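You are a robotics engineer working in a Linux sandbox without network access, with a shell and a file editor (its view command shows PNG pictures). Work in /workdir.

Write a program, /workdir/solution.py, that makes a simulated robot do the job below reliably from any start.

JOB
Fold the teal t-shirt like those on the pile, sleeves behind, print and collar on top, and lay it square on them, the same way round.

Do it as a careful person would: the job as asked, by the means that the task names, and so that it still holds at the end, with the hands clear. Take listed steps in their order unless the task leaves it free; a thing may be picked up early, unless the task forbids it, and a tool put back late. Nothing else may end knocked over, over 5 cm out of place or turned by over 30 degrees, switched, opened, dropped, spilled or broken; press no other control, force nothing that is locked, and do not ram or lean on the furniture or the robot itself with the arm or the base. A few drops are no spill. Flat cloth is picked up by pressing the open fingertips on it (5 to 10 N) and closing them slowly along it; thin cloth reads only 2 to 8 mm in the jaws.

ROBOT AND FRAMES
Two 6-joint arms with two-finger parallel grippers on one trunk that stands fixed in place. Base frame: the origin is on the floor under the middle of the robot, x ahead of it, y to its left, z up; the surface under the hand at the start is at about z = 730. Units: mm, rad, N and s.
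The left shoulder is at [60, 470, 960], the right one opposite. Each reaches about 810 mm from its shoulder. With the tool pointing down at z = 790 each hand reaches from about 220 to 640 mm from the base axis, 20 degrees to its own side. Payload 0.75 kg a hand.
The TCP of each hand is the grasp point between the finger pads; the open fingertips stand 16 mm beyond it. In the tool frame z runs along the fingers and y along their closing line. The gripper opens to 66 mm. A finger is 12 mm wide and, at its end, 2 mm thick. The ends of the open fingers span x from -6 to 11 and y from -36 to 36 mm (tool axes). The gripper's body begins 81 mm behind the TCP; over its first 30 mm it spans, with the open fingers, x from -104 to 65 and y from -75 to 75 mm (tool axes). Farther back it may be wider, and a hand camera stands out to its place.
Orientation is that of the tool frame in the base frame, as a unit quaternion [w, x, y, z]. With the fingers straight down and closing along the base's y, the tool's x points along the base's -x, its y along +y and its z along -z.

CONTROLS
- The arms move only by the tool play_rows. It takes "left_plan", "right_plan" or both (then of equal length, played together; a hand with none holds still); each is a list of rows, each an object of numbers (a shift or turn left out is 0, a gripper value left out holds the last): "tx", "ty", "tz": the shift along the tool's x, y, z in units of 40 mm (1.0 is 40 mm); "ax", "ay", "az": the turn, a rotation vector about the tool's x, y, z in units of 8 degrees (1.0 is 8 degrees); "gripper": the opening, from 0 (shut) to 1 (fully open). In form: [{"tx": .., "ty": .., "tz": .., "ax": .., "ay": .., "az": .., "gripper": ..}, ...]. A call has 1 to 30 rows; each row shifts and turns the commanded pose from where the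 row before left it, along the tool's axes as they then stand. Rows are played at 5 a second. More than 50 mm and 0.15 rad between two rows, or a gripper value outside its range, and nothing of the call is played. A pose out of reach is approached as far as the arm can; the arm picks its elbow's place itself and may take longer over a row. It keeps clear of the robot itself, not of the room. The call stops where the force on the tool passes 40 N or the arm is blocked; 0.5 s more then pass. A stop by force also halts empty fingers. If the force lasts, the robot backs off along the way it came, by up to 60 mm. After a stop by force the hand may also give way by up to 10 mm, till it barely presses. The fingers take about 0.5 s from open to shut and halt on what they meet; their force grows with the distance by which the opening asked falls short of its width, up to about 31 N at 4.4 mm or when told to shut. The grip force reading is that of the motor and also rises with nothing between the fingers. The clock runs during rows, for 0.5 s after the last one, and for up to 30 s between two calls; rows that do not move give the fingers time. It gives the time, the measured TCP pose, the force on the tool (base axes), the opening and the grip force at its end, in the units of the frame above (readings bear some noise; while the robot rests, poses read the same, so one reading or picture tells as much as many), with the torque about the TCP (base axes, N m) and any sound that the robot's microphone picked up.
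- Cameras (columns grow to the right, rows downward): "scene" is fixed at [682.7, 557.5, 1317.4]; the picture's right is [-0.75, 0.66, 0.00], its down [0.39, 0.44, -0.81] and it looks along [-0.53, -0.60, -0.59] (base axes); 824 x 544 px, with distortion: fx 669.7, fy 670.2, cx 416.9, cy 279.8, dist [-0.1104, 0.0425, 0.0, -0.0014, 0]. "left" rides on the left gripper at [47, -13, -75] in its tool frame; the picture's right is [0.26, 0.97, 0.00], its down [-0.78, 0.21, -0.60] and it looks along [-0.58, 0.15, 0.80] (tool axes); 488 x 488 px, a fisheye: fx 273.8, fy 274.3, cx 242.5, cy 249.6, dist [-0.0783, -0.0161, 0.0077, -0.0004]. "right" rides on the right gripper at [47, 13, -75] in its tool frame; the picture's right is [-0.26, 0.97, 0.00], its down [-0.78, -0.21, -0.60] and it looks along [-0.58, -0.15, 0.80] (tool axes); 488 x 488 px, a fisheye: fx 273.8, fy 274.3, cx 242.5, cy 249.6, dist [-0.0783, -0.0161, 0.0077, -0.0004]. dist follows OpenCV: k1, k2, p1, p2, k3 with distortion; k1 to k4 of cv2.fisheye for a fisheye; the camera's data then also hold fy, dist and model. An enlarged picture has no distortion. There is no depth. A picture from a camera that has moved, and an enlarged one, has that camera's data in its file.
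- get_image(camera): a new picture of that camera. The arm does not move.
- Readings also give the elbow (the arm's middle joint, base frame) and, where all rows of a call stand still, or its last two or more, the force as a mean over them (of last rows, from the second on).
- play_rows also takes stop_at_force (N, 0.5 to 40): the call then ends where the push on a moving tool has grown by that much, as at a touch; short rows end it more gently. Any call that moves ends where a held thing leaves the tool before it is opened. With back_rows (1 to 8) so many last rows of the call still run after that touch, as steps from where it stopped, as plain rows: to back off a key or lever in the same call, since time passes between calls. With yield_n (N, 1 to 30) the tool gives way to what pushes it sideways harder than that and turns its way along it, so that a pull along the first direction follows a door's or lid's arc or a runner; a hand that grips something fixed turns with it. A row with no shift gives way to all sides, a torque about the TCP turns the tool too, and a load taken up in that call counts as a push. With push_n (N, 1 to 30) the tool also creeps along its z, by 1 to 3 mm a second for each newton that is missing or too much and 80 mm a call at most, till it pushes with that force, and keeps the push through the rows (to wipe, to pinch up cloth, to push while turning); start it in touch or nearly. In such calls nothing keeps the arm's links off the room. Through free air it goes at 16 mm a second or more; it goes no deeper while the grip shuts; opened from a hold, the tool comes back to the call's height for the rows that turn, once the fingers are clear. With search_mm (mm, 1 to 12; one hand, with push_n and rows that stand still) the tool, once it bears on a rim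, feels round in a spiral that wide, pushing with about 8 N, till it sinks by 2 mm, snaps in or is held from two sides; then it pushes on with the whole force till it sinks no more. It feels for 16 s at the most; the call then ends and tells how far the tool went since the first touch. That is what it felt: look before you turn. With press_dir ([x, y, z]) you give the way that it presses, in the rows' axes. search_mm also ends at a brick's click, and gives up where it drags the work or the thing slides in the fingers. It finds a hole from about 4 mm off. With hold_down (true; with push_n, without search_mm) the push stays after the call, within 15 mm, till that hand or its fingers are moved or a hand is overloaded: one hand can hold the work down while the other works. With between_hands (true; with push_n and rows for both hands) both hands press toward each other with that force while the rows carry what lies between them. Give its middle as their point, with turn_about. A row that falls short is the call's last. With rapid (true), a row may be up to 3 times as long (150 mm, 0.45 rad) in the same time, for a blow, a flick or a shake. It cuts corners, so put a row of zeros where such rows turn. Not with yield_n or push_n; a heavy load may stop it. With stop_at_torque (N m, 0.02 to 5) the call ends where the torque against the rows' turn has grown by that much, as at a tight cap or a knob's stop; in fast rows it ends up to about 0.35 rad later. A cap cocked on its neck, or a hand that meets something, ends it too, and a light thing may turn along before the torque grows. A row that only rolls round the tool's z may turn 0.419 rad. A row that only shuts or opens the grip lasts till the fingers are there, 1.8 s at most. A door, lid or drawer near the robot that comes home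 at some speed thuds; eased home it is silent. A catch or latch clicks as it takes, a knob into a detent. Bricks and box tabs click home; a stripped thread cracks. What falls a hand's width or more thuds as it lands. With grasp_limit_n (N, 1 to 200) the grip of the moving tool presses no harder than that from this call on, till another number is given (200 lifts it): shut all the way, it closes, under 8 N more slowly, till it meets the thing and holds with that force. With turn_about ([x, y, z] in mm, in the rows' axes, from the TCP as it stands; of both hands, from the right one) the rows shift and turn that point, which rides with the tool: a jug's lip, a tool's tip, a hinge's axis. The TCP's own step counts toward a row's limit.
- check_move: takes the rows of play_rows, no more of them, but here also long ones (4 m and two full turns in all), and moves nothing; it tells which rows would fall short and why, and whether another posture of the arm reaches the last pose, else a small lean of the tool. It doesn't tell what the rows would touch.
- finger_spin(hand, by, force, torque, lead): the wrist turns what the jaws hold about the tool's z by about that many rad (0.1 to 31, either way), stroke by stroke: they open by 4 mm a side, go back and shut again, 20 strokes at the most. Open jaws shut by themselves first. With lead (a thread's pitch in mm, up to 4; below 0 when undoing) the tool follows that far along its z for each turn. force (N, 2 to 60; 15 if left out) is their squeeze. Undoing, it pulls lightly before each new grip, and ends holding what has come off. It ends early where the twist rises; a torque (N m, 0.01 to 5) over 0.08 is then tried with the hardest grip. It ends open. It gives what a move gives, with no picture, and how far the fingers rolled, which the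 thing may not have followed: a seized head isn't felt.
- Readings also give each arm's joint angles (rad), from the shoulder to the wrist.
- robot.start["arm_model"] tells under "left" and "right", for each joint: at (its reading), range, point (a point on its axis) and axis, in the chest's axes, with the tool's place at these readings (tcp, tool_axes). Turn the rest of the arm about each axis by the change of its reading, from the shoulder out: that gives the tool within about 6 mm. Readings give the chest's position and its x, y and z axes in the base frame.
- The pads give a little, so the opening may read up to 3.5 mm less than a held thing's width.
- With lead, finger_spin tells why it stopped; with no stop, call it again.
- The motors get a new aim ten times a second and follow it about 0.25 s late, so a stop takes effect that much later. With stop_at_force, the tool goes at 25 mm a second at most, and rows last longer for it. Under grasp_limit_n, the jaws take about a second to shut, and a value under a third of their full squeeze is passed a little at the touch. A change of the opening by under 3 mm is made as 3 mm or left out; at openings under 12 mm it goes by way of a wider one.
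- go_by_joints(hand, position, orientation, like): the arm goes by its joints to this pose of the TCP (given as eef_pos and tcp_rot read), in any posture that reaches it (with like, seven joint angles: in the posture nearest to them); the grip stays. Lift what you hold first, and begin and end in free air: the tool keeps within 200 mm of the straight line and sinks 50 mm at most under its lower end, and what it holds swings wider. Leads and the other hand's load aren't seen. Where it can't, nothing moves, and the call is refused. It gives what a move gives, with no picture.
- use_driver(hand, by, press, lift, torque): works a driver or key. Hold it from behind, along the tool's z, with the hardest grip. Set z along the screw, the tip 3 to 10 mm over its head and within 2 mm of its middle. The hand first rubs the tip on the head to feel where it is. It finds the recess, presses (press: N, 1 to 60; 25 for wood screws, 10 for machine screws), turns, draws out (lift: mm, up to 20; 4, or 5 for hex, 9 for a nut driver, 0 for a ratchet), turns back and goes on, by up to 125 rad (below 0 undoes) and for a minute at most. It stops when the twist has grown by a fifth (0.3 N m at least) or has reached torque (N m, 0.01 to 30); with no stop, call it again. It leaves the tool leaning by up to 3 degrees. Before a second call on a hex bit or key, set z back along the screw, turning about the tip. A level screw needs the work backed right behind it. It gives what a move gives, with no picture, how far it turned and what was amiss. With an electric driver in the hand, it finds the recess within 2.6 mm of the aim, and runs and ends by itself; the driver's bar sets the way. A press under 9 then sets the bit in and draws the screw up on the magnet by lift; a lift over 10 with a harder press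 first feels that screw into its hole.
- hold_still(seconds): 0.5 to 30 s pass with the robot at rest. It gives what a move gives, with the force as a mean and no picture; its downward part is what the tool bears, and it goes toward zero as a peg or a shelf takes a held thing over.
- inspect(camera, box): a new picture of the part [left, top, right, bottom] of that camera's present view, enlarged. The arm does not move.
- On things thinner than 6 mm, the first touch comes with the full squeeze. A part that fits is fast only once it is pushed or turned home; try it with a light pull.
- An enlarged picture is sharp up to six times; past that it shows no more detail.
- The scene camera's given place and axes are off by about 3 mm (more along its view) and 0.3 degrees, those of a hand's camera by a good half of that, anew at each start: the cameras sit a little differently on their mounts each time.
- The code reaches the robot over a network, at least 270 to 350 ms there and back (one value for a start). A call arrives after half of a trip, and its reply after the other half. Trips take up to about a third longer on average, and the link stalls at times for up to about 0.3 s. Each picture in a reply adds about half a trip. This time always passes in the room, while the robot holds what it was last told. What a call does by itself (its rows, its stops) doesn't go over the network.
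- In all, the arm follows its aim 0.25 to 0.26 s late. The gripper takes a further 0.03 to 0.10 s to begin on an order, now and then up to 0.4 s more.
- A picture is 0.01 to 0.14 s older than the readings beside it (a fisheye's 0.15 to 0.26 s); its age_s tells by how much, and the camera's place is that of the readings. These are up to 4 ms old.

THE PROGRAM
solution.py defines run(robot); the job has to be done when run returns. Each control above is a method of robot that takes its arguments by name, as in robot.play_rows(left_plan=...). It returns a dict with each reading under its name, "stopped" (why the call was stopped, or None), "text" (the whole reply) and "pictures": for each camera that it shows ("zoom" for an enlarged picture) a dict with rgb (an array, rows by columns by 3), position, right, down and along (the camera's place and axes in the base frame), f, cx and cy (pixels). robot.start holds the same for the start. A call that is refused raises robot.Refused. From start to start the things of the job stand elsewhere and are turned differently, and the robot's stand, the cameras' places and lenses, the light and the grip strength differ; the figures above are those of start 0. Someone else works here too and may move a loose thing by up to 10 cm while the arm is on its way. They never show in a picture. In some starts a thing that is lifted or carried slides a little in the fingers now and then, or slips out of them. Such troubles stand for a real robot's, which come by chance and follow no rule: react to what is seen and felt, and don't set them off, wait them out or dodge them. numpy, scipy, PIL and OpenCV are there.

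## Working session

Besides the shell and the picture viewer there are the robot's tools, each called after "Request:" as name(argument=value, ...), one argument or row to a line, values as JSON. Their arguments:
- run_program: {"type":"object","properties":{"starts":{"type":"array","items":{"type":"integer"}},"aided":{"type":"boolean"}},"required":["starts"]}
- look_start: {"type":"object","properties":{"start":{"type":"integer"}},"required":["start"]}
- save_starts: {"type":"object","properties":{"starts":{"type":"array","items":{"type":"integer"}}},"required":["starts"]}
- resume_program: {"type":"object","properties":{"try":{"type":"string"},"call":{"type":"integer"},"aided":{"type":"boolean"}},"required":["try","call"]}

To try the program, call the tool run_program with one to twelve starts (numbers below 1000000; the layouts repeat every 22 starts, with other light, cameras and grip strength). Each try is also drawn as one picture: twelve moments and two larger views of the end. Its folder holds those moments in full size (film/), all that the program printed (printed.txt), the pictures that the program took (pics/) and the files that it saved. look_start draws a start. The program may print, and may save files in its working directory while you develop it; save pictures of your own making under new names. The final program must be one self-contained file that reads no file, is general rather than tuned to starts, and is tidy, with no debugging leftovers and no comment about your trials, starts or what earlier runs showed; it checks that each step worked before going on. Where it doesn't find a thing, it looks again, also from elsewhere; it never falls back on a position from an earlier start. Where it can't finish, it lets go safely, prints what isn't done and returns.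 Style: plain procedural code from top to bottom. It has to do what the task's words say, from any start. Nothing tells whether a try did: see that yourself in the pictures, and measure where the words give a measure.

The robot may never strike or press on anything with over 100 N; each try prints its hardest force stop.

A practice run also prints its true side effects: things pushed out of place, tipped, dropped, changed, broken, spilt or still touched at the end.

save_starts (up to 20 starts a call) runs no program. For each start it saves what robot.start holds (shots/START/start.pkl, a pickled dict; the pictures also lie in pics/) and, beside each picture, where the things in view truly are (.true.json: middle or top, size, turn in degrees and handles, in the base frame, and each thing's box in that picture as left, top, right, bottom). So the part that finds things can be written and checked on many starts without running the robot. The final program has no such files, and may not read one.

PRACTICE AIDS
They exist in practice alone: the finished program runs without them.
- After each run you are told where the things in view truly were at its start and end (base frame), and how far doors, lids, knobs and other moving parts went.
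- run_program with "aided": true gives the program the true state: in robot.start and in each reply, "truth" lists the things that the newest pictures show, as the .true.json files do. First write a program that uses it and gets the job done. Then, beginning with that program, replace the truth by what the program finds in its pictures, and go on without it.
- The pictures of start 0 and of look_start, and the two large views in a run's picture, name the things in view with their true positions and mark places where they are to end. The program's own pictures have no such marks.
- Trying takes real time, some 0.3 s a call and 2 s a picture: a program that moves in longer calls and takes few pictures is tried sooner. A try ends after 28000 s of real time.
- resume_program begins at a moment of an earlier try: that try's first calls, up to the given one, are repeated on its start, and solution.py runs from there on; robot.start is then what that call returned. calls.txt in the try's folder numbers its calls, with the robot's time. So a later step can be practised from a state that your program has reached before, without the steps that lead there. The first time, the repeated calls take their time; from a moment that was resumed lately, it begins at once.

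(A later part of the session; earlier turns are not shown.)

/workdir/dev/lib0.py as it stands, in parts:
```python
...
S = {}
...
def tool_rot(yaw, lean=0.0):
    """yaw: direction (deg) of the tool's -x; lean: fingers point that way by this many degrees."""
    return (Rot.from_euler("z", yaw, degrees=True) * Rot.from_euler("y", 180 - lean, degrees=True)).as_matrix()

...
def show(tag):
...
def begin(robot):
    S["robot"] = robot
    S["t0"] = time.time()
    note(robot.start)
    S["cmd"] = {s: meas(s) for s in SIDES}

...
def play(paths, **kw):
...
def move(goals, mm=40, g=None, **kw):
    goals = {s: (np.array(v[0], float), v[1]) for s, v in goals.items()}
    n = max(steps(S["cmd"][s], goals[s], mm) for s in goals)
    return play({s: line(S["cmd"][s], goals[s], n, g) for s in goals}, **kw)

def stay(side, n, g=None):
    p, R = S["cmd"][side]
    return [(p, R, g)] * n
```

View /workdir/runs/004_start0/film.png

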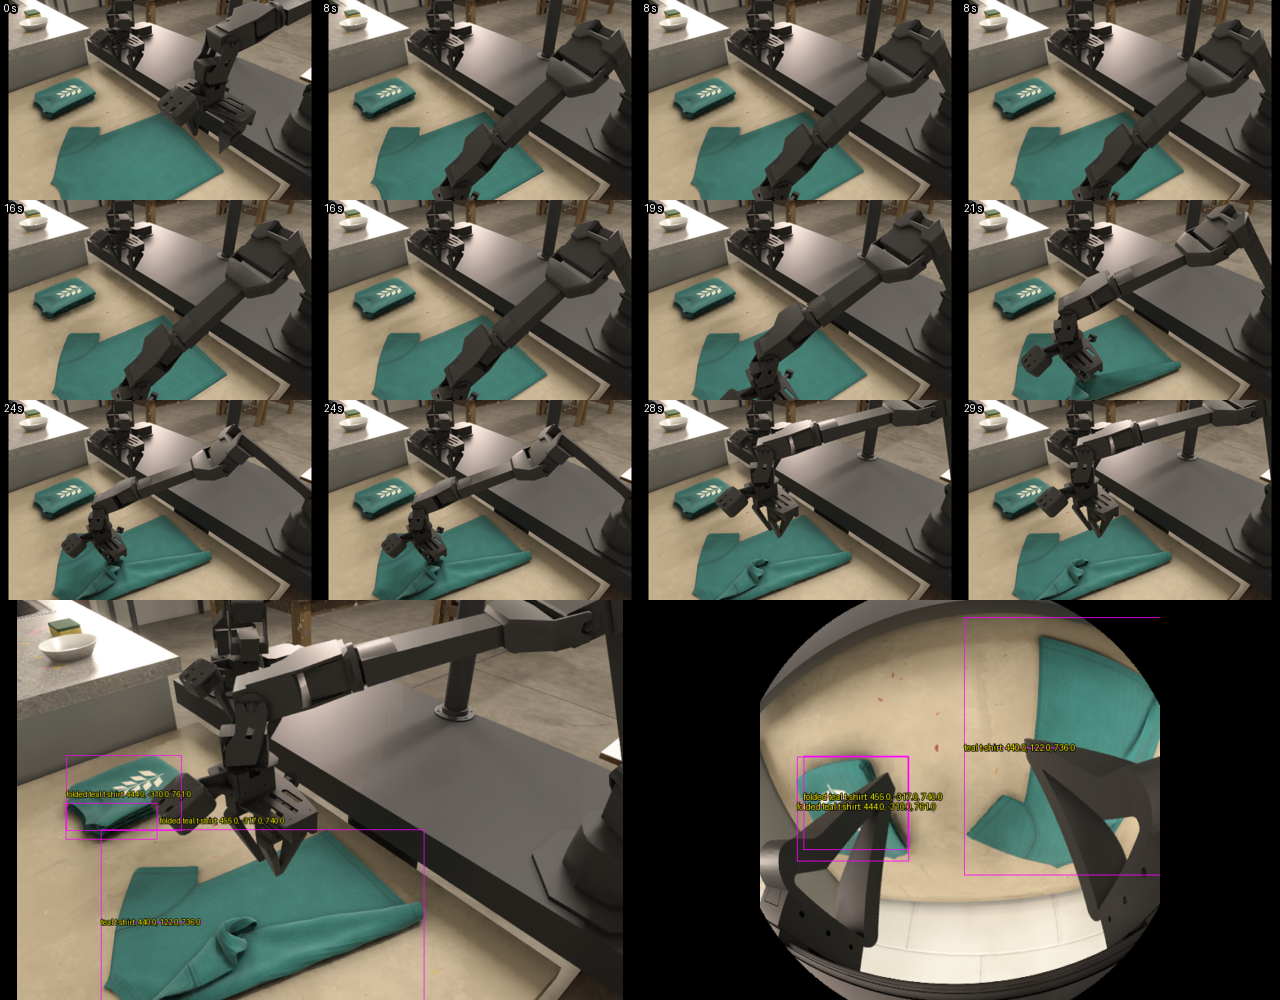

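```bash
cd /workdir/dev; cat > mont.py <<'EOF'
import sys,cv2,numpy as np,glob,os
def mont(files,out,cols=3,w=618):
    ims=[]
    for f in files:
        im=cv2.imread(f); h=int(w*0.66)
        s=min(w/im.shape[1],h/im.shape[0]) if im.shape[0]!=im.shape[1] else h/im.shape[0]
        im=cv2.resize(im,None,fx=s,fy=s,interpolation=cv2.INTER_AREA if s<1 else cv2.INTER_CUBIC)
        c=np.zeros((h,w,3),np.uint8); c[:im.shape[0],:im.shape[1]]=im[:h,:w]
        cv2.putText(c,os.path.basename(f)[:-4],(5,18),0,0.6,(0,0,255),2); ims.append(c)
    while len(ims)%cols: ims.append(np.zeros_like(ims[0]))
    cv2.imwrite(out,np.vstack([np.hstack(ims[i:i+cols]) for i in range(0,len(ims),cols)]))
if __name__=='__main__':
    mont(sys.argv[3:],'/workdir/pics/m.png',int(sys.argv[1]),int(sys.argv[2]))
EOF
cd ../runs/004_start0/pics; python3 /workdir/dev/mont.py 2 824 011_left.png 014_left.png 016_scene.png 018_scene.png 021_scene.png 022_left.png
```

```text
(no output)
```

View /workdir/pics/m.png

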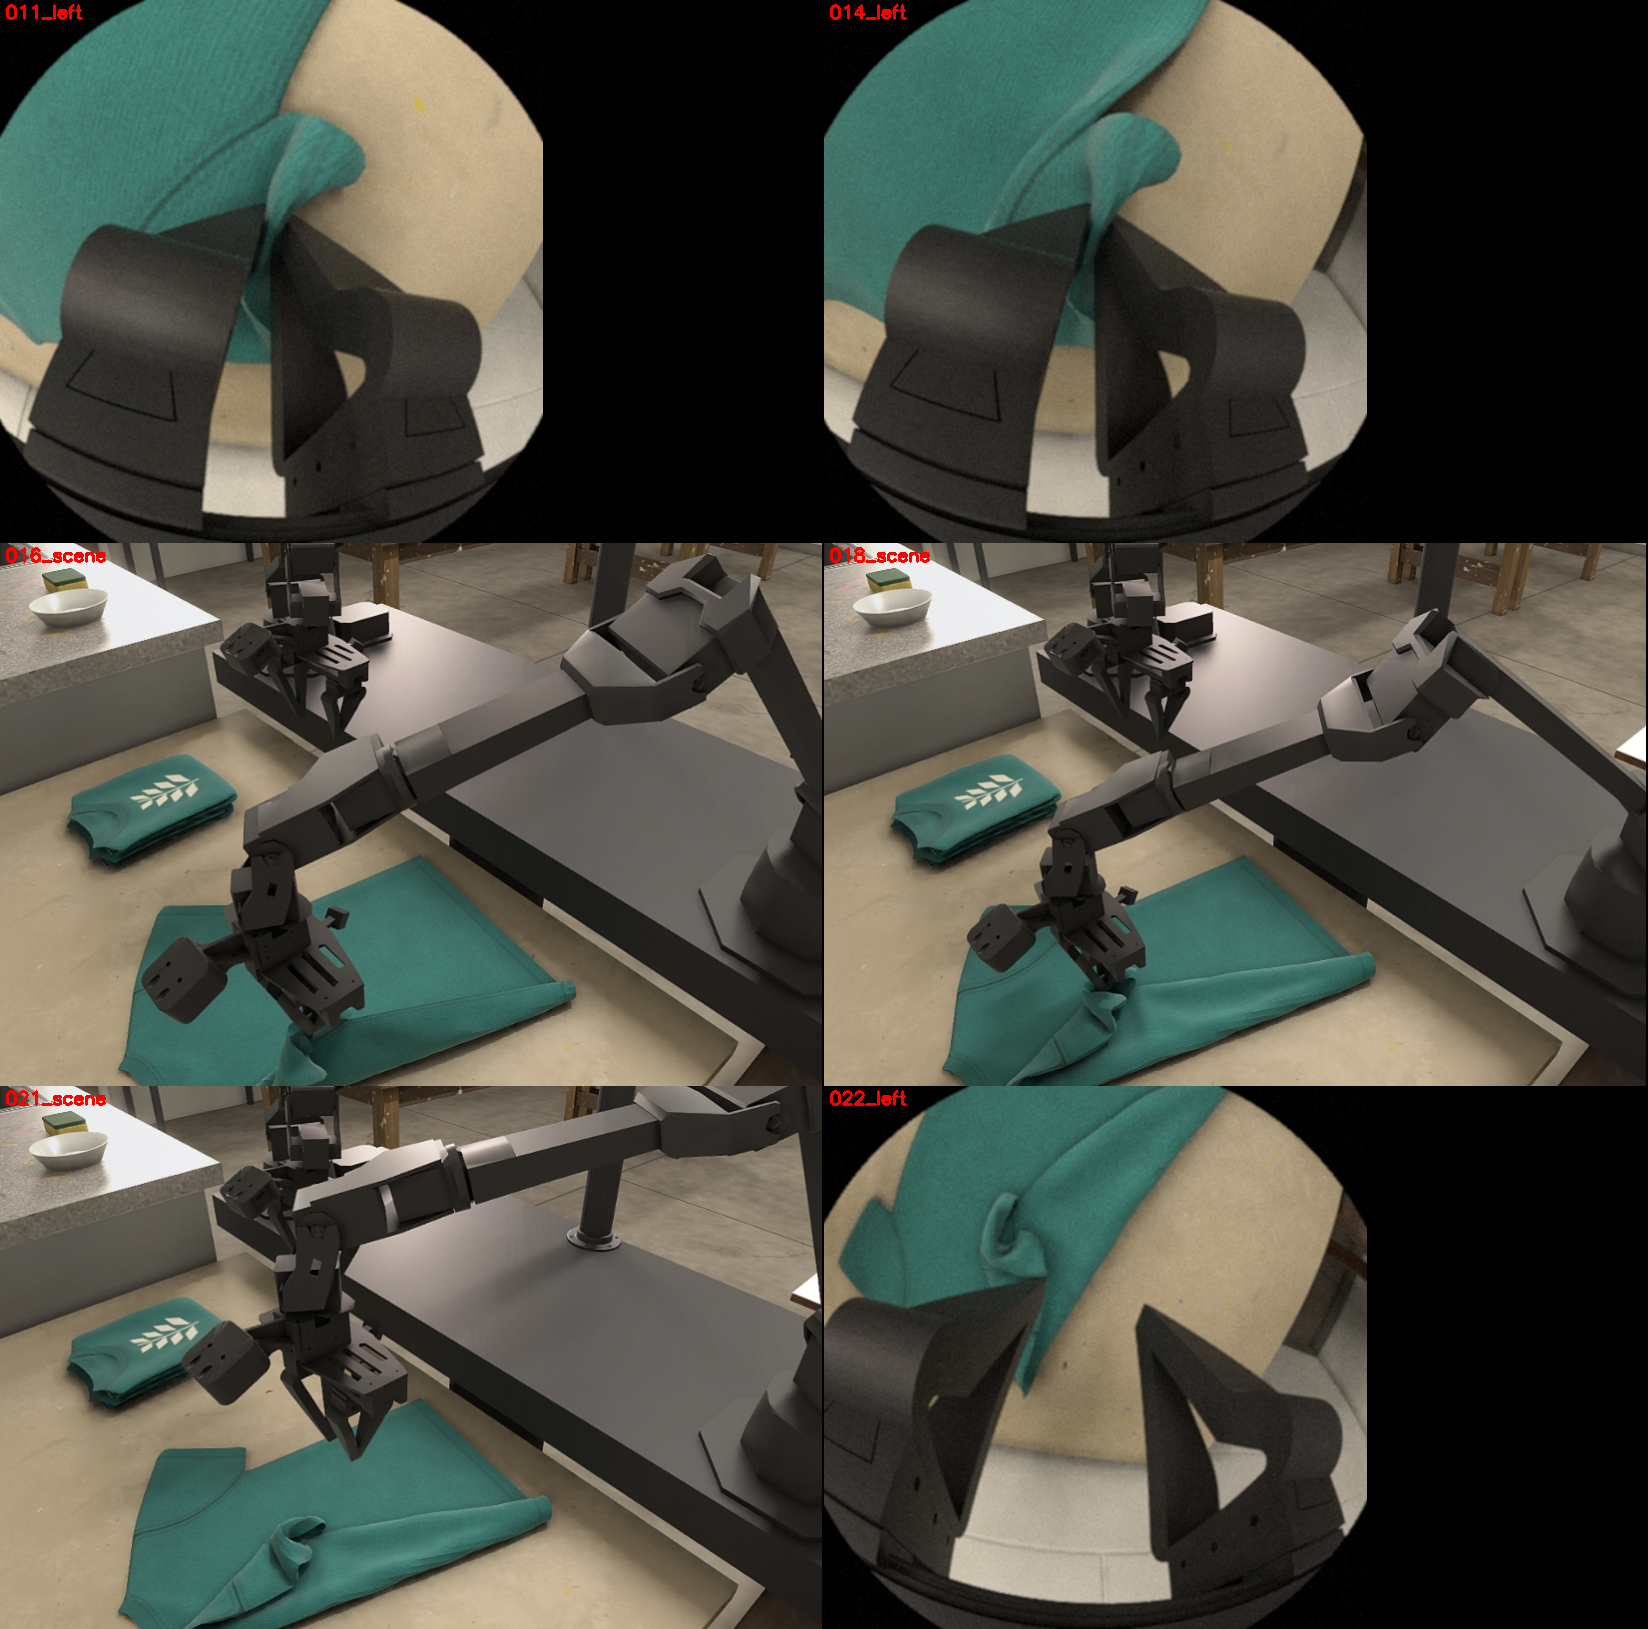

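```bash
cd /workdir; cat >> dev/lib0.py <<'EOF'

def shirt_frame(truth):
    t = [a for a in truth if a["name"] == "teal t-shirt"][0]
    c = np.array(t["own_corners"])[:, :2]
    o = (c[0] + c[1]) / 2
    u = np.array(t["neck"][:2]) - o
    u /= np.linalg.norm(u)
    return o, np.degrees(np.arctan2(u[1], u[0]))

def at(frame, a, b, z):
    o, yaw = frame
    c, s = np.cos(np.radians(yaw)), np.sin(np.radians(yaw))
    return np.array([o[0] + a * c - b * s, o[1] + a * s + b * c, z])

def lean_rot(yaw, side_lean=0.0, fwd=0.0):
    """closing axis along yaw+90; side_lean>0: fingers point toward yaw+90; fwd>0: fingers point toward yaw"""
    return (Rot.from_euler("z", yaw, degrees=True) * Rot.from_euler("x", side_lean, degrees=True) * Rot.from_euler("y", 180 - fwd, degrees=True)).as_matrix()

def tcp_for(tip, R, off=0.0):
    return np.asarray(tip, float) - 16 * R[:, 2] - off * R[:, 1]

def zoom(P, half=90):
    cam = S["robot"].start["pictures"]["scene"]
    d = np.asarray(P, float) - cam["position"]
    x, y, z = d @ cam["right"], d @ cam["down"], d @ cam["along"]
    r2 = (x * x + y * y) / z / z
    k = 1 + cam["dist"][0] * r2 + cam["dist"][1] * r2 * r2
    u, v = cam["f"] * k * x / z + cam["cx"], cam["f"] * k * y / z + cam["cy"]
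    u = min(max(u, half), 823 - half); v = min(max(v, half * 0.66), 543 - half * 0.66)
    return S["robot"].inspect(camera="scene", box=[int(u - half), int(v - half * 0.66), int(u + half), int(v + half * 0.66)])

def pic(c):
    return S["robot"].get_image(camera=c)
EOF
cat > dev/e2.py <<'EOF'

def run(robot):
    begin(robot)
    F = shirt_frame(robot.start["truth"]); yaw = F[1]
    L = "left"
    move({"right": ([300, -330, 1000], tool_rot(0))})
    # A: vertical edge pinch
    R = lean_rot(yaw)
    w = 44
    tip = at(F, 110, 166, 730)
    move({L: (tcp_for(tip + [0, 0, 25], R), R)}, g=w / 66); show("aboveA")
    move({L: (tcp_for(tip + [0, 0, -8], R), R)}, mm=10); show("pressA")
    pic(L); zoom(tip)
    play({L: stay(L, 1, 0)}); show("shutA")
    pic(L); zoom(tip)
    move({L: (tcp_for(at(F, 110, 140, 785), R), R)}, mm=15); show("liftA")
    pic(L); zoom(tip)
    move({L: (tcp_for(at(F, 110, 166, 738), R), R)}, mm=15)
    play({L: stay(L, 1, 0.6)})
    move({L: (tcp_for(at(F, 110, 190, 800), R), R)}, mm=30); show("offA")
    print(zoom(tip)["truth"][0])
    # B: scoop
    R = lean_rot(yaw, -50)
    w = 30
    tip = at(F, 170, 185, 730)
    move({L: (tcp_for(tip + [0, 0, 25], R, w / 2), R)}, g=w / 66); show("aboveB")
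    move({L: (tcp_for(tip + [0, 0, -6], R, w / 2), R)}, mm=10); show("pressB")
    pic(L); zoom(tip)
    move({L: (tcp_for(at(F, 170, 135, 724), R, w / 2), R)}, mm=6); show("slideB")
    pic(L); zoom(tip)
    play({L: stay(L, 1, 0)}); show("shutB")
    pic(L); zoom(tip)
    move({L: (tcp_for(at(F, 170, 120, 790), lean_rot(yaw, -20)), lean_rot(yaw, -20))}, mm=15); show("liftB")
    pic(L); zoom(tip)
    move({L: (tcp_for(at(F, 170, 45, 755), lean_rot(yaw, 30)), lean_rot(yaw, 30))}, mm=15); show("overB")
    pic(L); pic("scene")
    play({L: stay(L, 1, 0.4)})
    move({L: (tcp_for(at(F, 170, 10, 790), lean_rot(yaw, 30)), lean_rot(yaw, 30))}, mm=15)
    move({L: ([380, 300, 1000], tool_rot(0))}, g=1)
    pic(L); print(pic("scene")["truth"][0])
EOF
cat dev/lib0.py dev/e2.py > solution.py
```

```text
(no output)
```

Request:
run_program(
  starts=[3,21],
  aided=true,
)

```text
start 3: the program ran to its end; ended at 44 s after 36 calls; force stops 0; side effects: none; picture: runs/005_start3/film.png
truly, at the start (base frame, mm): teal t-shirt middle [459.0, 137.0, 732.0], its own corners (two of the hem, then the upper outer ends) [[206.0, 5.0, 732.0], [254.0, 335.0, 732.0], [609.0, 371.0, 733.0], [537.0, -129.0, 733.0]], the middle of its top edge [660.0, 108.0, 732.0], 100% lying open
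truly, at the end (base frame, mm): teal t-shirt middle [448.0, 141.0, 735.0], its own corners (two of the hem, then the upper outer ends) [[197.0, 38.0, 732.0], [339.0, 322.0, 732.0], [515.0, 345.0, 731.0], [526.0, -109.0, 732.0]], the middle of its top edge [647.0, 130.0, 732.0], 87% lying open; folded teal t-shirt middle [484.0, -367.0, 761.0], turned -97.0 degrees; folded teal t-shirt middle [493.0, -382.0, 740.0], turned -100.0 degrees; mixing dish middle [372.0, -750.0, 928.0], turned 0.0 degrees
5] rerr=[0.9 1.1 0.1] F=[-0.8, 1.4, -9.6] w=0.0 g=25.1
   r p=[ 299.5 -329.3  996. ] err=[-0.5  0.7 -4. ] rerr=[ 0.5  1.  -0.1] F=[6.1, 5.1, 0.1] w=66.0 g=0.0
offA t=16.1 real=30 stop=None
   l p=[367.1 341.7 810.1] err=[ 1.1 -0.7 -5.9] rerr=[0.6 0.2 0.1] F=[9.6, -3.5, -8.0] w=40.0 g=0.0
   r p=[ 299.1 -329.4  995.9] err=[-0.9  0.6 -4.1] rerr=[ 0.5  0.9 -0.1] F=[5.5, 3.9, -0.2] w=66.0 g=0.0
{'name': 'teal t-shirt', 'centre': [455.0, 152.0, 732.0], 'corners': [[256.0, 353.0, 732.0], [199.0, 30.0, 732.0], [525.0, -116.0, 732.0], [609.0, 382.0, 732.0]], 'top_z': 738.0, 'own_corners': [[199.0, 30.0, 732.0], [256.0, 353.0, 732.0], [609.0, 382.0, 732.0], [525.0, -116.0, 732.0]], 'lies_open': 1.0, 'neck': [654.0, 118.0, 732.0]}
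aboveB t=18.9 real=32 stop=None
   l p=[425.5 330.9 780.9] err=[ 0.5 -0.5  4.1] rerr=[ 0.5 -0.6 -0.1] F=[-9.1, -0.7, 6.6] w=30.0 g=0.0
   r p=[ 299.  -329.5  996.1] err=[-1.   0.5 -3.9] rerr=[ 0.5  0.9 -0.1] F=[5.7, 3.6, -0.1] w=66.0 g=0.0
pressB t=20.6 real=35 stop=None
   l p=[429.8 328.9 758.6] err=[ 4.8 -2.5 12.8] rerr=[-0.5 -1.   0.3] F=[-13.2, 0.3, 19.9] w=28.4 g=0.2
   r p=[ 299.  -329.5  996.2] err=[-1.   0.5 -3.8] rerr=[ 0.5  0.8 -0.1] F=[5.5, 3.2, -0.1] w=66.0 g=0.1
slideB t=24.1 real=49 stop=None
   l p=[431.1 283.2 758.6] err=[13.2  1.3 12.8] rerr=[-1.  -1.7  1.1] F=[9.3, 5.7, 12.2] w=28.4 g=0.0
   r p=[ 299.  -329.6  996.4] err=[-1.   0.4 -3.6] rerr=[ 0.5  0.8 -0.1] F=[5.0, 2.8, -0.1] w=66.0 g=0.0
shutB t=30.8 real=73 stop=None
   l p=[424.  280.9 751.3] err=[ 6.1 -1.   5.5] rerr=[-0.4 -0.9  0.2] F=[0.8, -0.7, 5.5] w=4.2 g=7.4
   r p=[ 299.  -329.5  996.7] err=[-1.   0.5 -3.3] rerr=[ 0.5  0.7 -0.1] F=[4.0, 2.3, -0.2] w=66.0 g=0.0
liftB t=33.7 real=91 stop=None
   l p=[412.6 272.4 793.7] err=[ -3.6   2.5 -11.3] rerr=[0.5 1.6 0.2] F=[0.5, 0.8, -10.0] w=4.0 g=6.6
   r p=[ 299.  -329.6  996.9] err=[-1.   0.4 -3.1] rerr=[ 0.6  0.7 -0.1] F=[3.7, 1.1, -1.3] w=66.0 g=0.0
overB t=37.0 real=105 stop=None
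   l p=[407.2 183.1 771. ] err=[3.7 0.7 2.1] rerr=[-0.2 -0.5  0.1] F=[-9.8, 13.1, 4.4] w=3.6 g=6.0
   r p=[ 299.  -329.6  997.1] err=[-1.   0.4 -2.9] rerr=[ 0.6  0.7 -0.1] F=[2.9, 2.1, -0.4] w=66.0 g=0.0
{'name': 'teal t-shirt', 'centre': [448.0, 141.0, 735.0], 'corners': [[339.0, 322.0, 732.0], [197.0, 38.0, 732.0], [515.0, -115.0, 733.0], [669.0, 182.0, 732.0]], 'top_z': 773.0, 'own_corners': [[197.0, 38.0, 732.0], [339.0, 322.0, 732.0], [515.0, 345.0, 731.0], [526.0, -109.0, 732.0]], 'lies_open': 0.87, 'neck': [647.0, 130.0, 732.0]}

start 21: the program ran to its end; ended at 41 s after 36 calls; force stops 1, the hardest at 40 N; side effects: none; picture: runs/005_start21/film.png
truly, at the start (base frame, mm): teal t-shirt middle [498.0, 131.0, 732.0], its own corners (two of the hem, then the upper outer ends) [[273.0, -43.0, 732.0], [261.0, 290.0, 732.0], [604.0, 387.0, 733.0], [622.0, -117.0, 733.0]], the middle of its top edge [701.0, 138.0, 732.0], 100% lying open
truly, at the end (base frame, mm): teal t-shirt middle [485.0, 145.0, 733.0], its own corners (two of the hem, then the upper outer ends) [[259.0, -21.0, 732.0], [262.0, 310.0, 733.0], [571.0, 393.0, 731.0], [608.0, -102.0, 732.0]], the middle of its top edge [687.0, 154.0, 732.0], 100% lying open; folded teal t-shirt middle [532.0, -352.0, 761.0], turned -97.0 degrees; folded teal t-shirt middle [541.0, -367.0, 740.0], turned -100.0 degrees; mixing dish middle [422.0, -750.0, 928.0], turned 0.0 degrees
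=17.2 real=45 stop=None
   l p=[369.6 314.9 811.7] err=[-1.  -2.2 -4.3] rerr=[ 0.3  0.5 -0.3] F=[9.0, -5.7, -6.4] w=39.3 g=0.0
   r p=[ 301.5 -327.4  999.5] err=[ 1.5  2.6 -0.5] rerr=[ 0.1  0.7 -0.1] F=[5.4, 3.7, 0.1] w=65.9 g=0.1
{'name': 'teal t-shirt', 'centre': [485.0, 145.0, 733.0], 'corners': [[571.0, 393.0, 731.0], [262.0, 310.0, 733.0], [259.0, -21.0, 732.0], [608.0, -102.0, 732.0]], 'top_z': 752.0, 'own_corners': [[259.0, -21.0, 732.0], [262.0, 310.0, 733.0], [571.0, 393.0, 731.0], [608.0, -102.0, 732.0]], 'lies_open': 1.0, 'neck': [687.0, 154.0, 732.0]}
aboveB t=20.1 real=47 stop=None
   l p=[429.7 313.9 779.8] err=[-0.9 -2.8  3. ] rerr=[ 0.1 -0.2 -0.2] F=[-9.5, -1.2, 6.0] w=30.2 g=0.2
   r p=[ 301.4 -327.4  999.6] err=[ 1.4  2.6 -0.4] rerr=[ 0.1  0.7 -0.1] F=[4.3, 3.7, -1.2] w=65.9 g=0.1
pressB t=21.8 real=48 stop=None
   l p=[430.6 314.  754.3] err=[-0.  -2.7  8.5] rerr=[-0.6  0.2 -0.1] F=[-16.6, 3.4, 18.2] w=29.0 g=0.1
   r p=[ 301.4 -327.5  999.7] err=[ 1.4  2.5 -0.3] rerr=[ 0.2  0.7 -0.1] F=[3.9, 3.5, 0.2] w=65.9 g=0.1
slideB t=24.9 real=51 stop=stopped in row 6 (left hand): the force on the tool passed its limit at 40 N (the readings are from after the stop); the commanded pose is now the measured one
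   l p=[438.8 303.4 755. ] err=[ 6.5 36.7  9.2] rerr=[-0.8 -0.3  1.9] F=[1.0, -1.4, 0.6] w=29.6 g=0.0
   r p=[ 301.3 -327.5  999.9] err=[ 1.3  2.5 -0.1] rerr=[ 0.2  0.6 -0.1] F=[-1.3, -0.8, -0.4] w=65.9 g=0.0
shutB t=27.2 real=54 stop=None
   l p=[438.4 304.2 754.5] err=[ 6.1 37.5  8.7] rerr=[-0.6 -0.4  1.7] F=[2.3, -1.8, -0.5] w=0.0 g=21.4
   r p=[ 301.1 -327.4 1000.2] err=[1.1 2.6 0.2] rerr=[ 0.2  0.6 -0.1] F=[-1.4, -0.1, -0.8] w=65.9 g=0.1
liftB t=30.1 real=58 stop=None
   l p=[432.8 298.1 803.2] err=[ 0.1 43.5 -1.8] rerr=[-0.3  1.1  2. ] F=[-1.0, 1.6, -9.1] w=0.0 g=22.2
   r p=[ 301.1 -327.3 1000.2] err=[1.1 2.7 0.2] rerr=[ 0.2  0.6 -0.1] F=[-1.0, -0.8, -0.7] w=65.9 g=0.1
overB t=33.5 real=60 stop=None
   l p=[444.4 207.9 780.2] err=[ 8.7 41.7 11.3] rerr=[-0.7 -0.5  1.7] F=[-13.2, 11.9, 3.4] w=0.0 g=21.7
   r p=[ 301.1 -327.4 1000.3] err=[1.1 2.6 0.3] rerr=[ 0.2  0.7 -0.1] F=[-0.8, -0.8, -0.5] w=65.9 g=0.1
{'name': 'teal t-shirt', 'centre': [485.0, 145.0, 733.0], 'corners': [[571.0, 393.0, 731.0], [262.0, 310.0, 733.0], [259.0, -21.0, 732.0], [608.0, -102.0, 732.0]], 'top_z': 752.0, 'own_corners': [[259.0, -21.0, 732.0], [262.0, 310.0, 733.0], [571.0, 393.0, 731.0], [608.0, -102.0, 732.0]], 'lies_open': 1.0, 'neck': [687.0, 154.0, 732.0]}
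```

```bash
cd /workdir; ls runs; for d in runs/*start3 runs/*start21; do grep -v '^   r' $d/printed.txt; ls $d/pics | grep png | tr '\n' ' '; done
```

```text
003_start1
004_start0
005_start21
005_start3
aboveA t=4.3 real=2 stop=None
   l p=[369.5 318.7 777.3] err=[6.9 0.1 6.3] rerr=[-0.2 -0.8  0.1] F=[2.3, -1.2, 5.1] w=44.0 g=0.1
pressA t=6.0 real=5 stop=None
   l p=[371.5 316.4 749.3] err=[ 8.9 -2.2 11.3] rerr=[-0.7 -1.6  0.1] F=[-1.8, 1.8, 18.8] w=43.6 g=0.0
shutA t=8.1 real=15 stop=None
   l p=[371.  314.8 748.7] err=[ 8.4 -3.8 10.7] rerr=[-0.8 -1.6 -0.1] F=[-5.8, 2.5, 16.5] w=0.0 g=25.6
liftA t=10.9 real=25 stop=None
   l p=[355.6 297.3 791.5] err=[-3.3  4.4 -9.5] rerr=[0.9 1.1 0.1] F=[-0.8, 1.4, -9.6] w=0.0 g=25.1
offA t=16.1 real=30 stop=None
   l p=[367.1 341.7 810.1] err=[ 1.1 -0.7 -5.9] rerr=[0.6 0.2 0.1] F=[9.6, -3.5, -8.0] w=40.0 g=0.0
{'name': 'teal t-shirt', 'centre': [455.0, 152.0, 732.0], 'corners': [[256.0, 353.0, 732.0], [199.0, 30.0, 732.0], [525.0, -116.0, 732.0], [609.0, 382.0, 732.0]], 'top_z': 738.0, 'own_corners': [[199.0, 30.0, 732.0], [256.0, 353.0, 732.0], [609.0, 382.0, 732.0], [525.0, -116.0, 732.0]], 'lies_open': 1.0, 'neck': [654.0, 118.0, 732.0]}
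aboveB t=18.9 real=32 stop=None
   l p=[425.5 330.9 780.9] err=[ 0.5 -0.5  4.1] rerr=[ 0.5 -0.6 -0.1] F=[-9.1, -0.7, 6.6] w=30.0 g=0.0
pressB t=20.6 real=35 stop=None
   l p=[429.8 328.9 758.6] err=[ 4.8 -2.5 12.8] rerr=[-0.5 -1.   0.3] F=[-13.2, 0.3, 19.9] w=28.4 g=0.2
slideB t=24.1 real=49 stop=None
   l p=[431.1 283.2 758.6] err=[13.2  1.3 12.8] rerr=[-1.  -1.7  1.1] F=[9.3, 5.7, 12.2] w=28.4 g=0.0
shutB t=30.8 real=73 stop=None
   l p=[424.  280.9 751.3] err=[ 6.1 -1.   5.5] rerr=[-0.4 -0.9  0.2] F=[0.8, -0.7, 5.5] w=4.2 g=7.4
liftB t=33.7 real=91 stop=None
   l p=[412.6 272.4 793.7] err=[ -3.6   2.5 -11.3] rerr=[0.5 1.6 0.2] F=[0.5, 0.8, -10.0] w=4.0 g=6.6
overB t=37.0 real=105 stop=None
   l p=[407.2 183.1 771. ] err=[3.7 0.7 2.1] rerr=[-0.2 -0.5  0.1] F=[-9.8, 13.1, 4.4] w=3.6 g=6.0
{'name': 'teal t-shirt', 'centre': [448.0, 141.0, 735.0], 'corners': [[339.0, 322.0, 732.0], [197.0, 38.0, 732.0], [515.0, -115.0, 733.0], [669.0, 182.0, 732.0]], 'top_z': 773.0, 'own_corners': [[197.0, 38.0, 732.0], [339.0, 322.0, 732.0], [515.0, 345.0, 731.0], [526.0, -109.0, 732.0]], 'lies_open': 0.87, 'neck': [647.0, 130.0, 732.0]}
000_left.png 000_right.png 000_scene.png 005_left.png 006_zoom.png 008_left.png 009_zoom.png 011_left.png 013_zoom.png 017_zoom.png 021_left.png 022_zoom.png 025_left.png 026_zoom.png 029_left.png 030_zoom.png 032_left.png 033_zoom.png 036_left.png 037_scene.png 042_left.png 043_scene.png aboveA t=4.8 real=2 stop=None
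   l p=[376.  290.2 779. ] err=[ 4.6 -2.9  8. ] rerr=[-0.4 -0.6 -0.3] F=[0.8, -0.9, 5.5] w=44.1 g=0.0
pressA t=6.4 real=4 stop=None
   l p=[375.8 290.7 746.6] err=[ 4.4 -2.4  8.6] rerr=[-0.3 -0.5  0. ] F=[-2.2, 1.8, 15.5] w=44.3 g=1.4
shutA t=8.7 real=15 stop=None
   l p=[376.9 288.  747.1] err=[ 5.5 -5.1  9.1] rerr=[-0.7 -1.2  0.1] F=[-5.4, 0.9, 12.2] w=2.3 g=27.6
liftA t=11.7 real=28 stop=None
   l p=[367.8 270.9 790.9] err=[ -4.5   3.8 -10.1] rerr=[0.7 1.  0. ] F=[-0.8, 2.2, -8.8] w=2.1 g=28.0
offA t=17.2 real=45 stop=None
   l p=[369.6 314.9 811.7] err=[-1.  -2.2 -4.3] rerr=[ 0.3  0.5 -0.3] F=[9.0, -5.7, -6.4] w=39.3 g=0.0
{'name': 'teal t-shirt', 'centre': [485.0, 145.0, 733.0], 'corners': [[571.0, 393.0, 731.0], [262.0, 310.0, 733.0], [259.0, -21.0, 732.0], [608.0, -102.0, 732.0]], 'top_z': 752.0, 'own_corners': [[259.0, -21.0, 732.0], [262.0, 310.0, 733.0], [571.0, 393.0, 731.0], [608.0, -102.0, 732.0]], 'lies_open': 1.0, 'neck': [687.0, 154.0, 732.0]}
aboveB t=20.1 real=47 stop=None
   l p=[429.7 313.9 779.8] err=[-0.9 -2.8  3. ] rerr=[ 0.1 -0.2 -0.2] F=[-9.5, -1.2, 6.0] w=30.2 g=0.2
pressB t=21.8 real=48 stop=None
   l p=[430.6 314.  754.3] err=[-0.  -2.7  8.5] rerr=[-0.6  0.2 -0.1] F=[-16.6, 3.4, 18.2] w=29.0 g=0.1
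slideB t=24.9 real=51 stop=stopped in row 6 (left hand): the force on the tool passed its limit at 40 N (the readings are from after the stop); the commanded pose is now the measured one
   l p=[438.8 303.4 755. ] err=[ 6.5 36.7  9.2] rerr=[-0.8 -0.3  1.9] F=[1.0, -1.4, 0.6] w=29.6 g=0.0
shutB t=27.2 real=54 stop=None
   l p=[438.4 304.2 754.5] err=[ 6.1 37.5  8.7] rerr=[-0.6 -0.4  1.7] F=[2.3, -1.8, -0.5] w=0.0 g=21.4
liftB t=30.1 real=58 stop=None
   l p=[432.8 298.1 803.2] err=[ 0.1 43.5 -1.8] rerr=[-0.3  1.1  2. ] F=[-1.0, 1.6, -9.1] w=0.0 g=22.2
overB t=33.5 real=60 stop=None
   l p=[444.4 207.9 780.2] err=[ 8.7 41.7 11.3] rerr=[-0.7 -0.5  1.7] F=[-13.2, 11.9, 3.4] w=0.0 g=21.7
{'name': 'teal t-shirt', 'centre': [485.0, 145.0, 733.0], 'corners': [[571.0, 393.0, 731.0], [262.0, 310.0, 733.0], [259.0, -21.0, 732.0], [608.0, -102.0, 732.0]], 'top_z': 752.0, 'own_corners': [[259.0, -21.0, 732.0], [262.0, 310.0, 733.0], [571.0, 393.0, 731.0], [608.0, -102.0, 732.0]], 'lies_open': 1.0, 'neck': [687.0, 154.0, 732.0]}
000_left.png 000_right.png 000_scene.png 005_left.png 006_zoom.png 008_left.png 009_zoom.png 012_left.png 013_zoom.png 018_zoom.png 021_left.png 022_zoom.png 025_left.png 026_zoom.png 028_left.png 029_zoom.png 032_left.png 033_zoom.png 036_left.png 037_scene.png 042_left.png 043_scene.png 
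```

```bash
cd /workdir/runs/005_start3/pics; python3 /workdir/dev/mont.py 4 480 $(ls *.png | grep -v ^000); cp /workdir/pics/m.png /workdir/pics/m2.png; cd ../../005_start21/pics;  python3 /workdir/dev/mont.py 4 480 $(ls *.png | grep -v ^000 | head -12)
```

```text
(no output)
```

View /workdir/pics/m2.png

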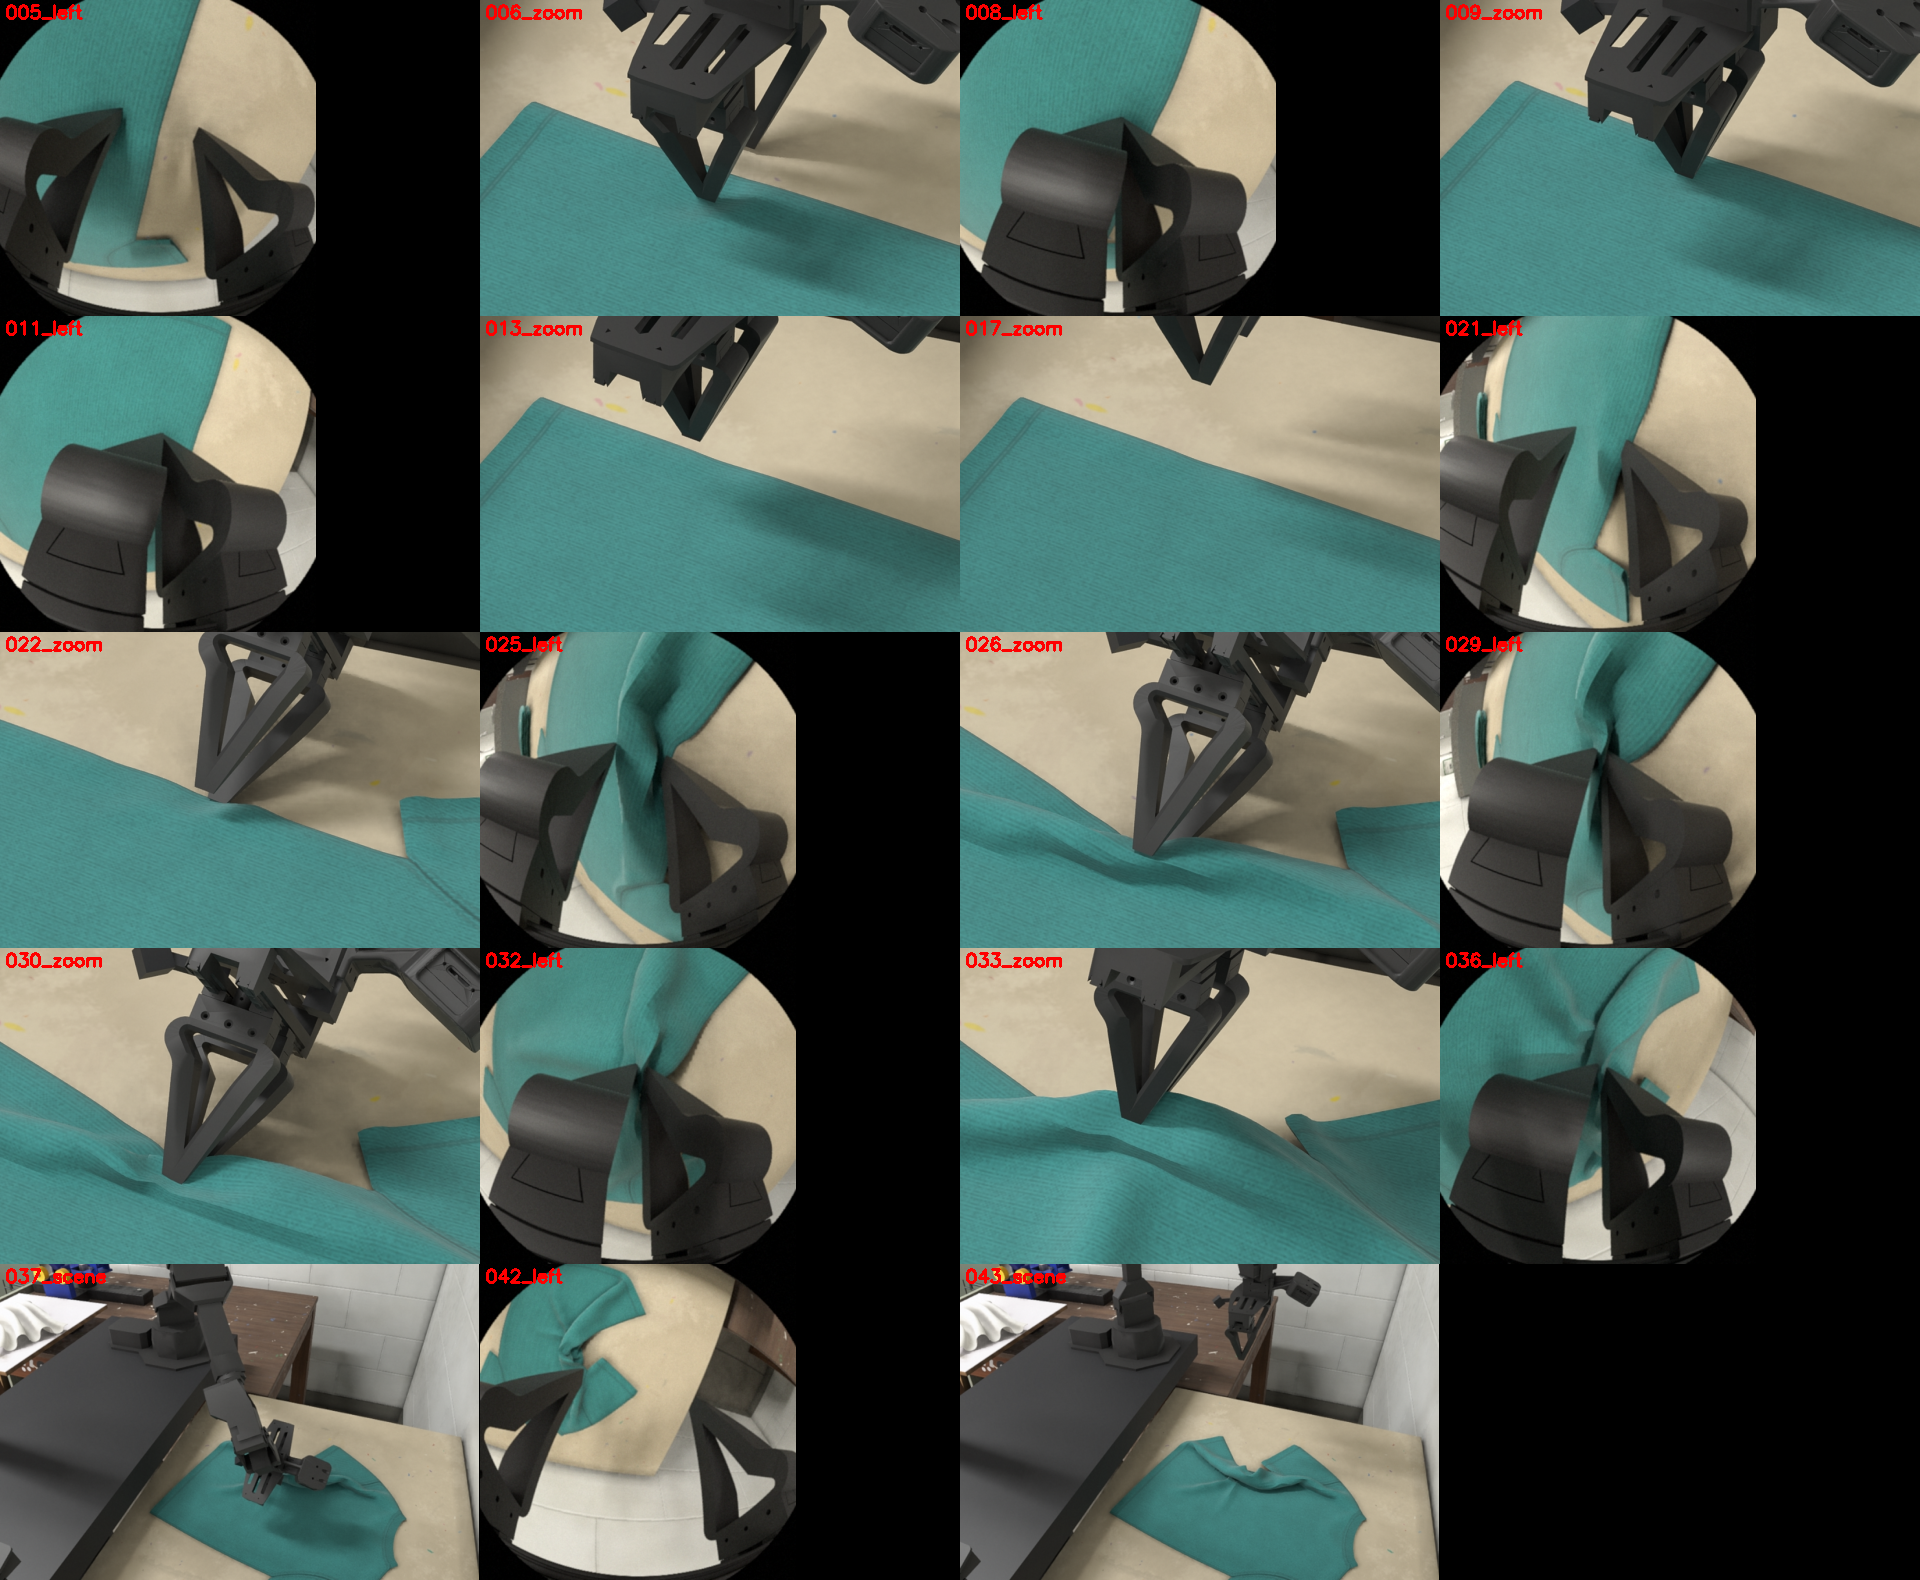

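View /workdir/pics/m.png

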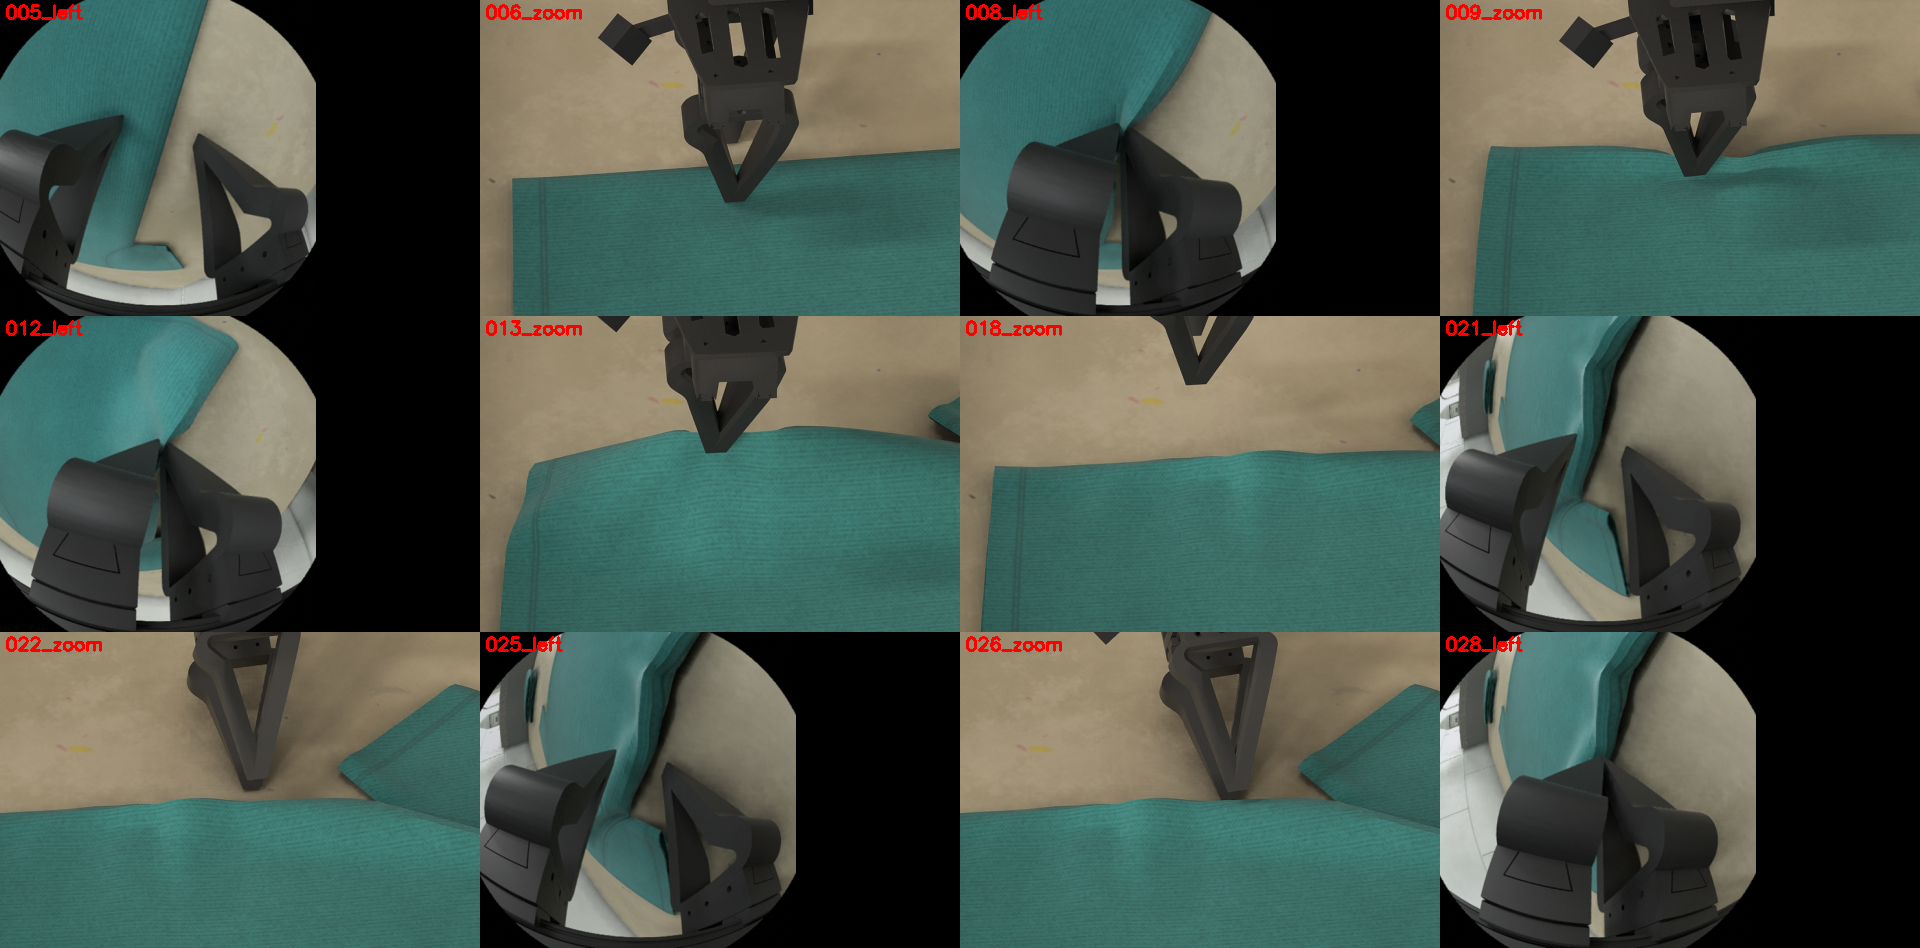

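```bash
cd /workdir/runs/005_start21/pics; python3 /workdir/dev/mont.py 2 900 025_left.png 018_zoom.png 042_left.png 043_scene.png; python3 -c "
import cv2
print(cv2.imread('018_zoom.png').shape)"; cat 018_zoom.json
```

```text
(543, 824, 3)
{"position": [324.6, -381.2, 1352.2], "right": [0.998, -0.0632, 0.0], "down": [-0.0383, -0.6044, -0.7958], "along": [0.0503, 0.7942, -0.6056], "f": 3048.0, "cx": 401.9, "cy": -13.3, "age_s": 0.053}
```

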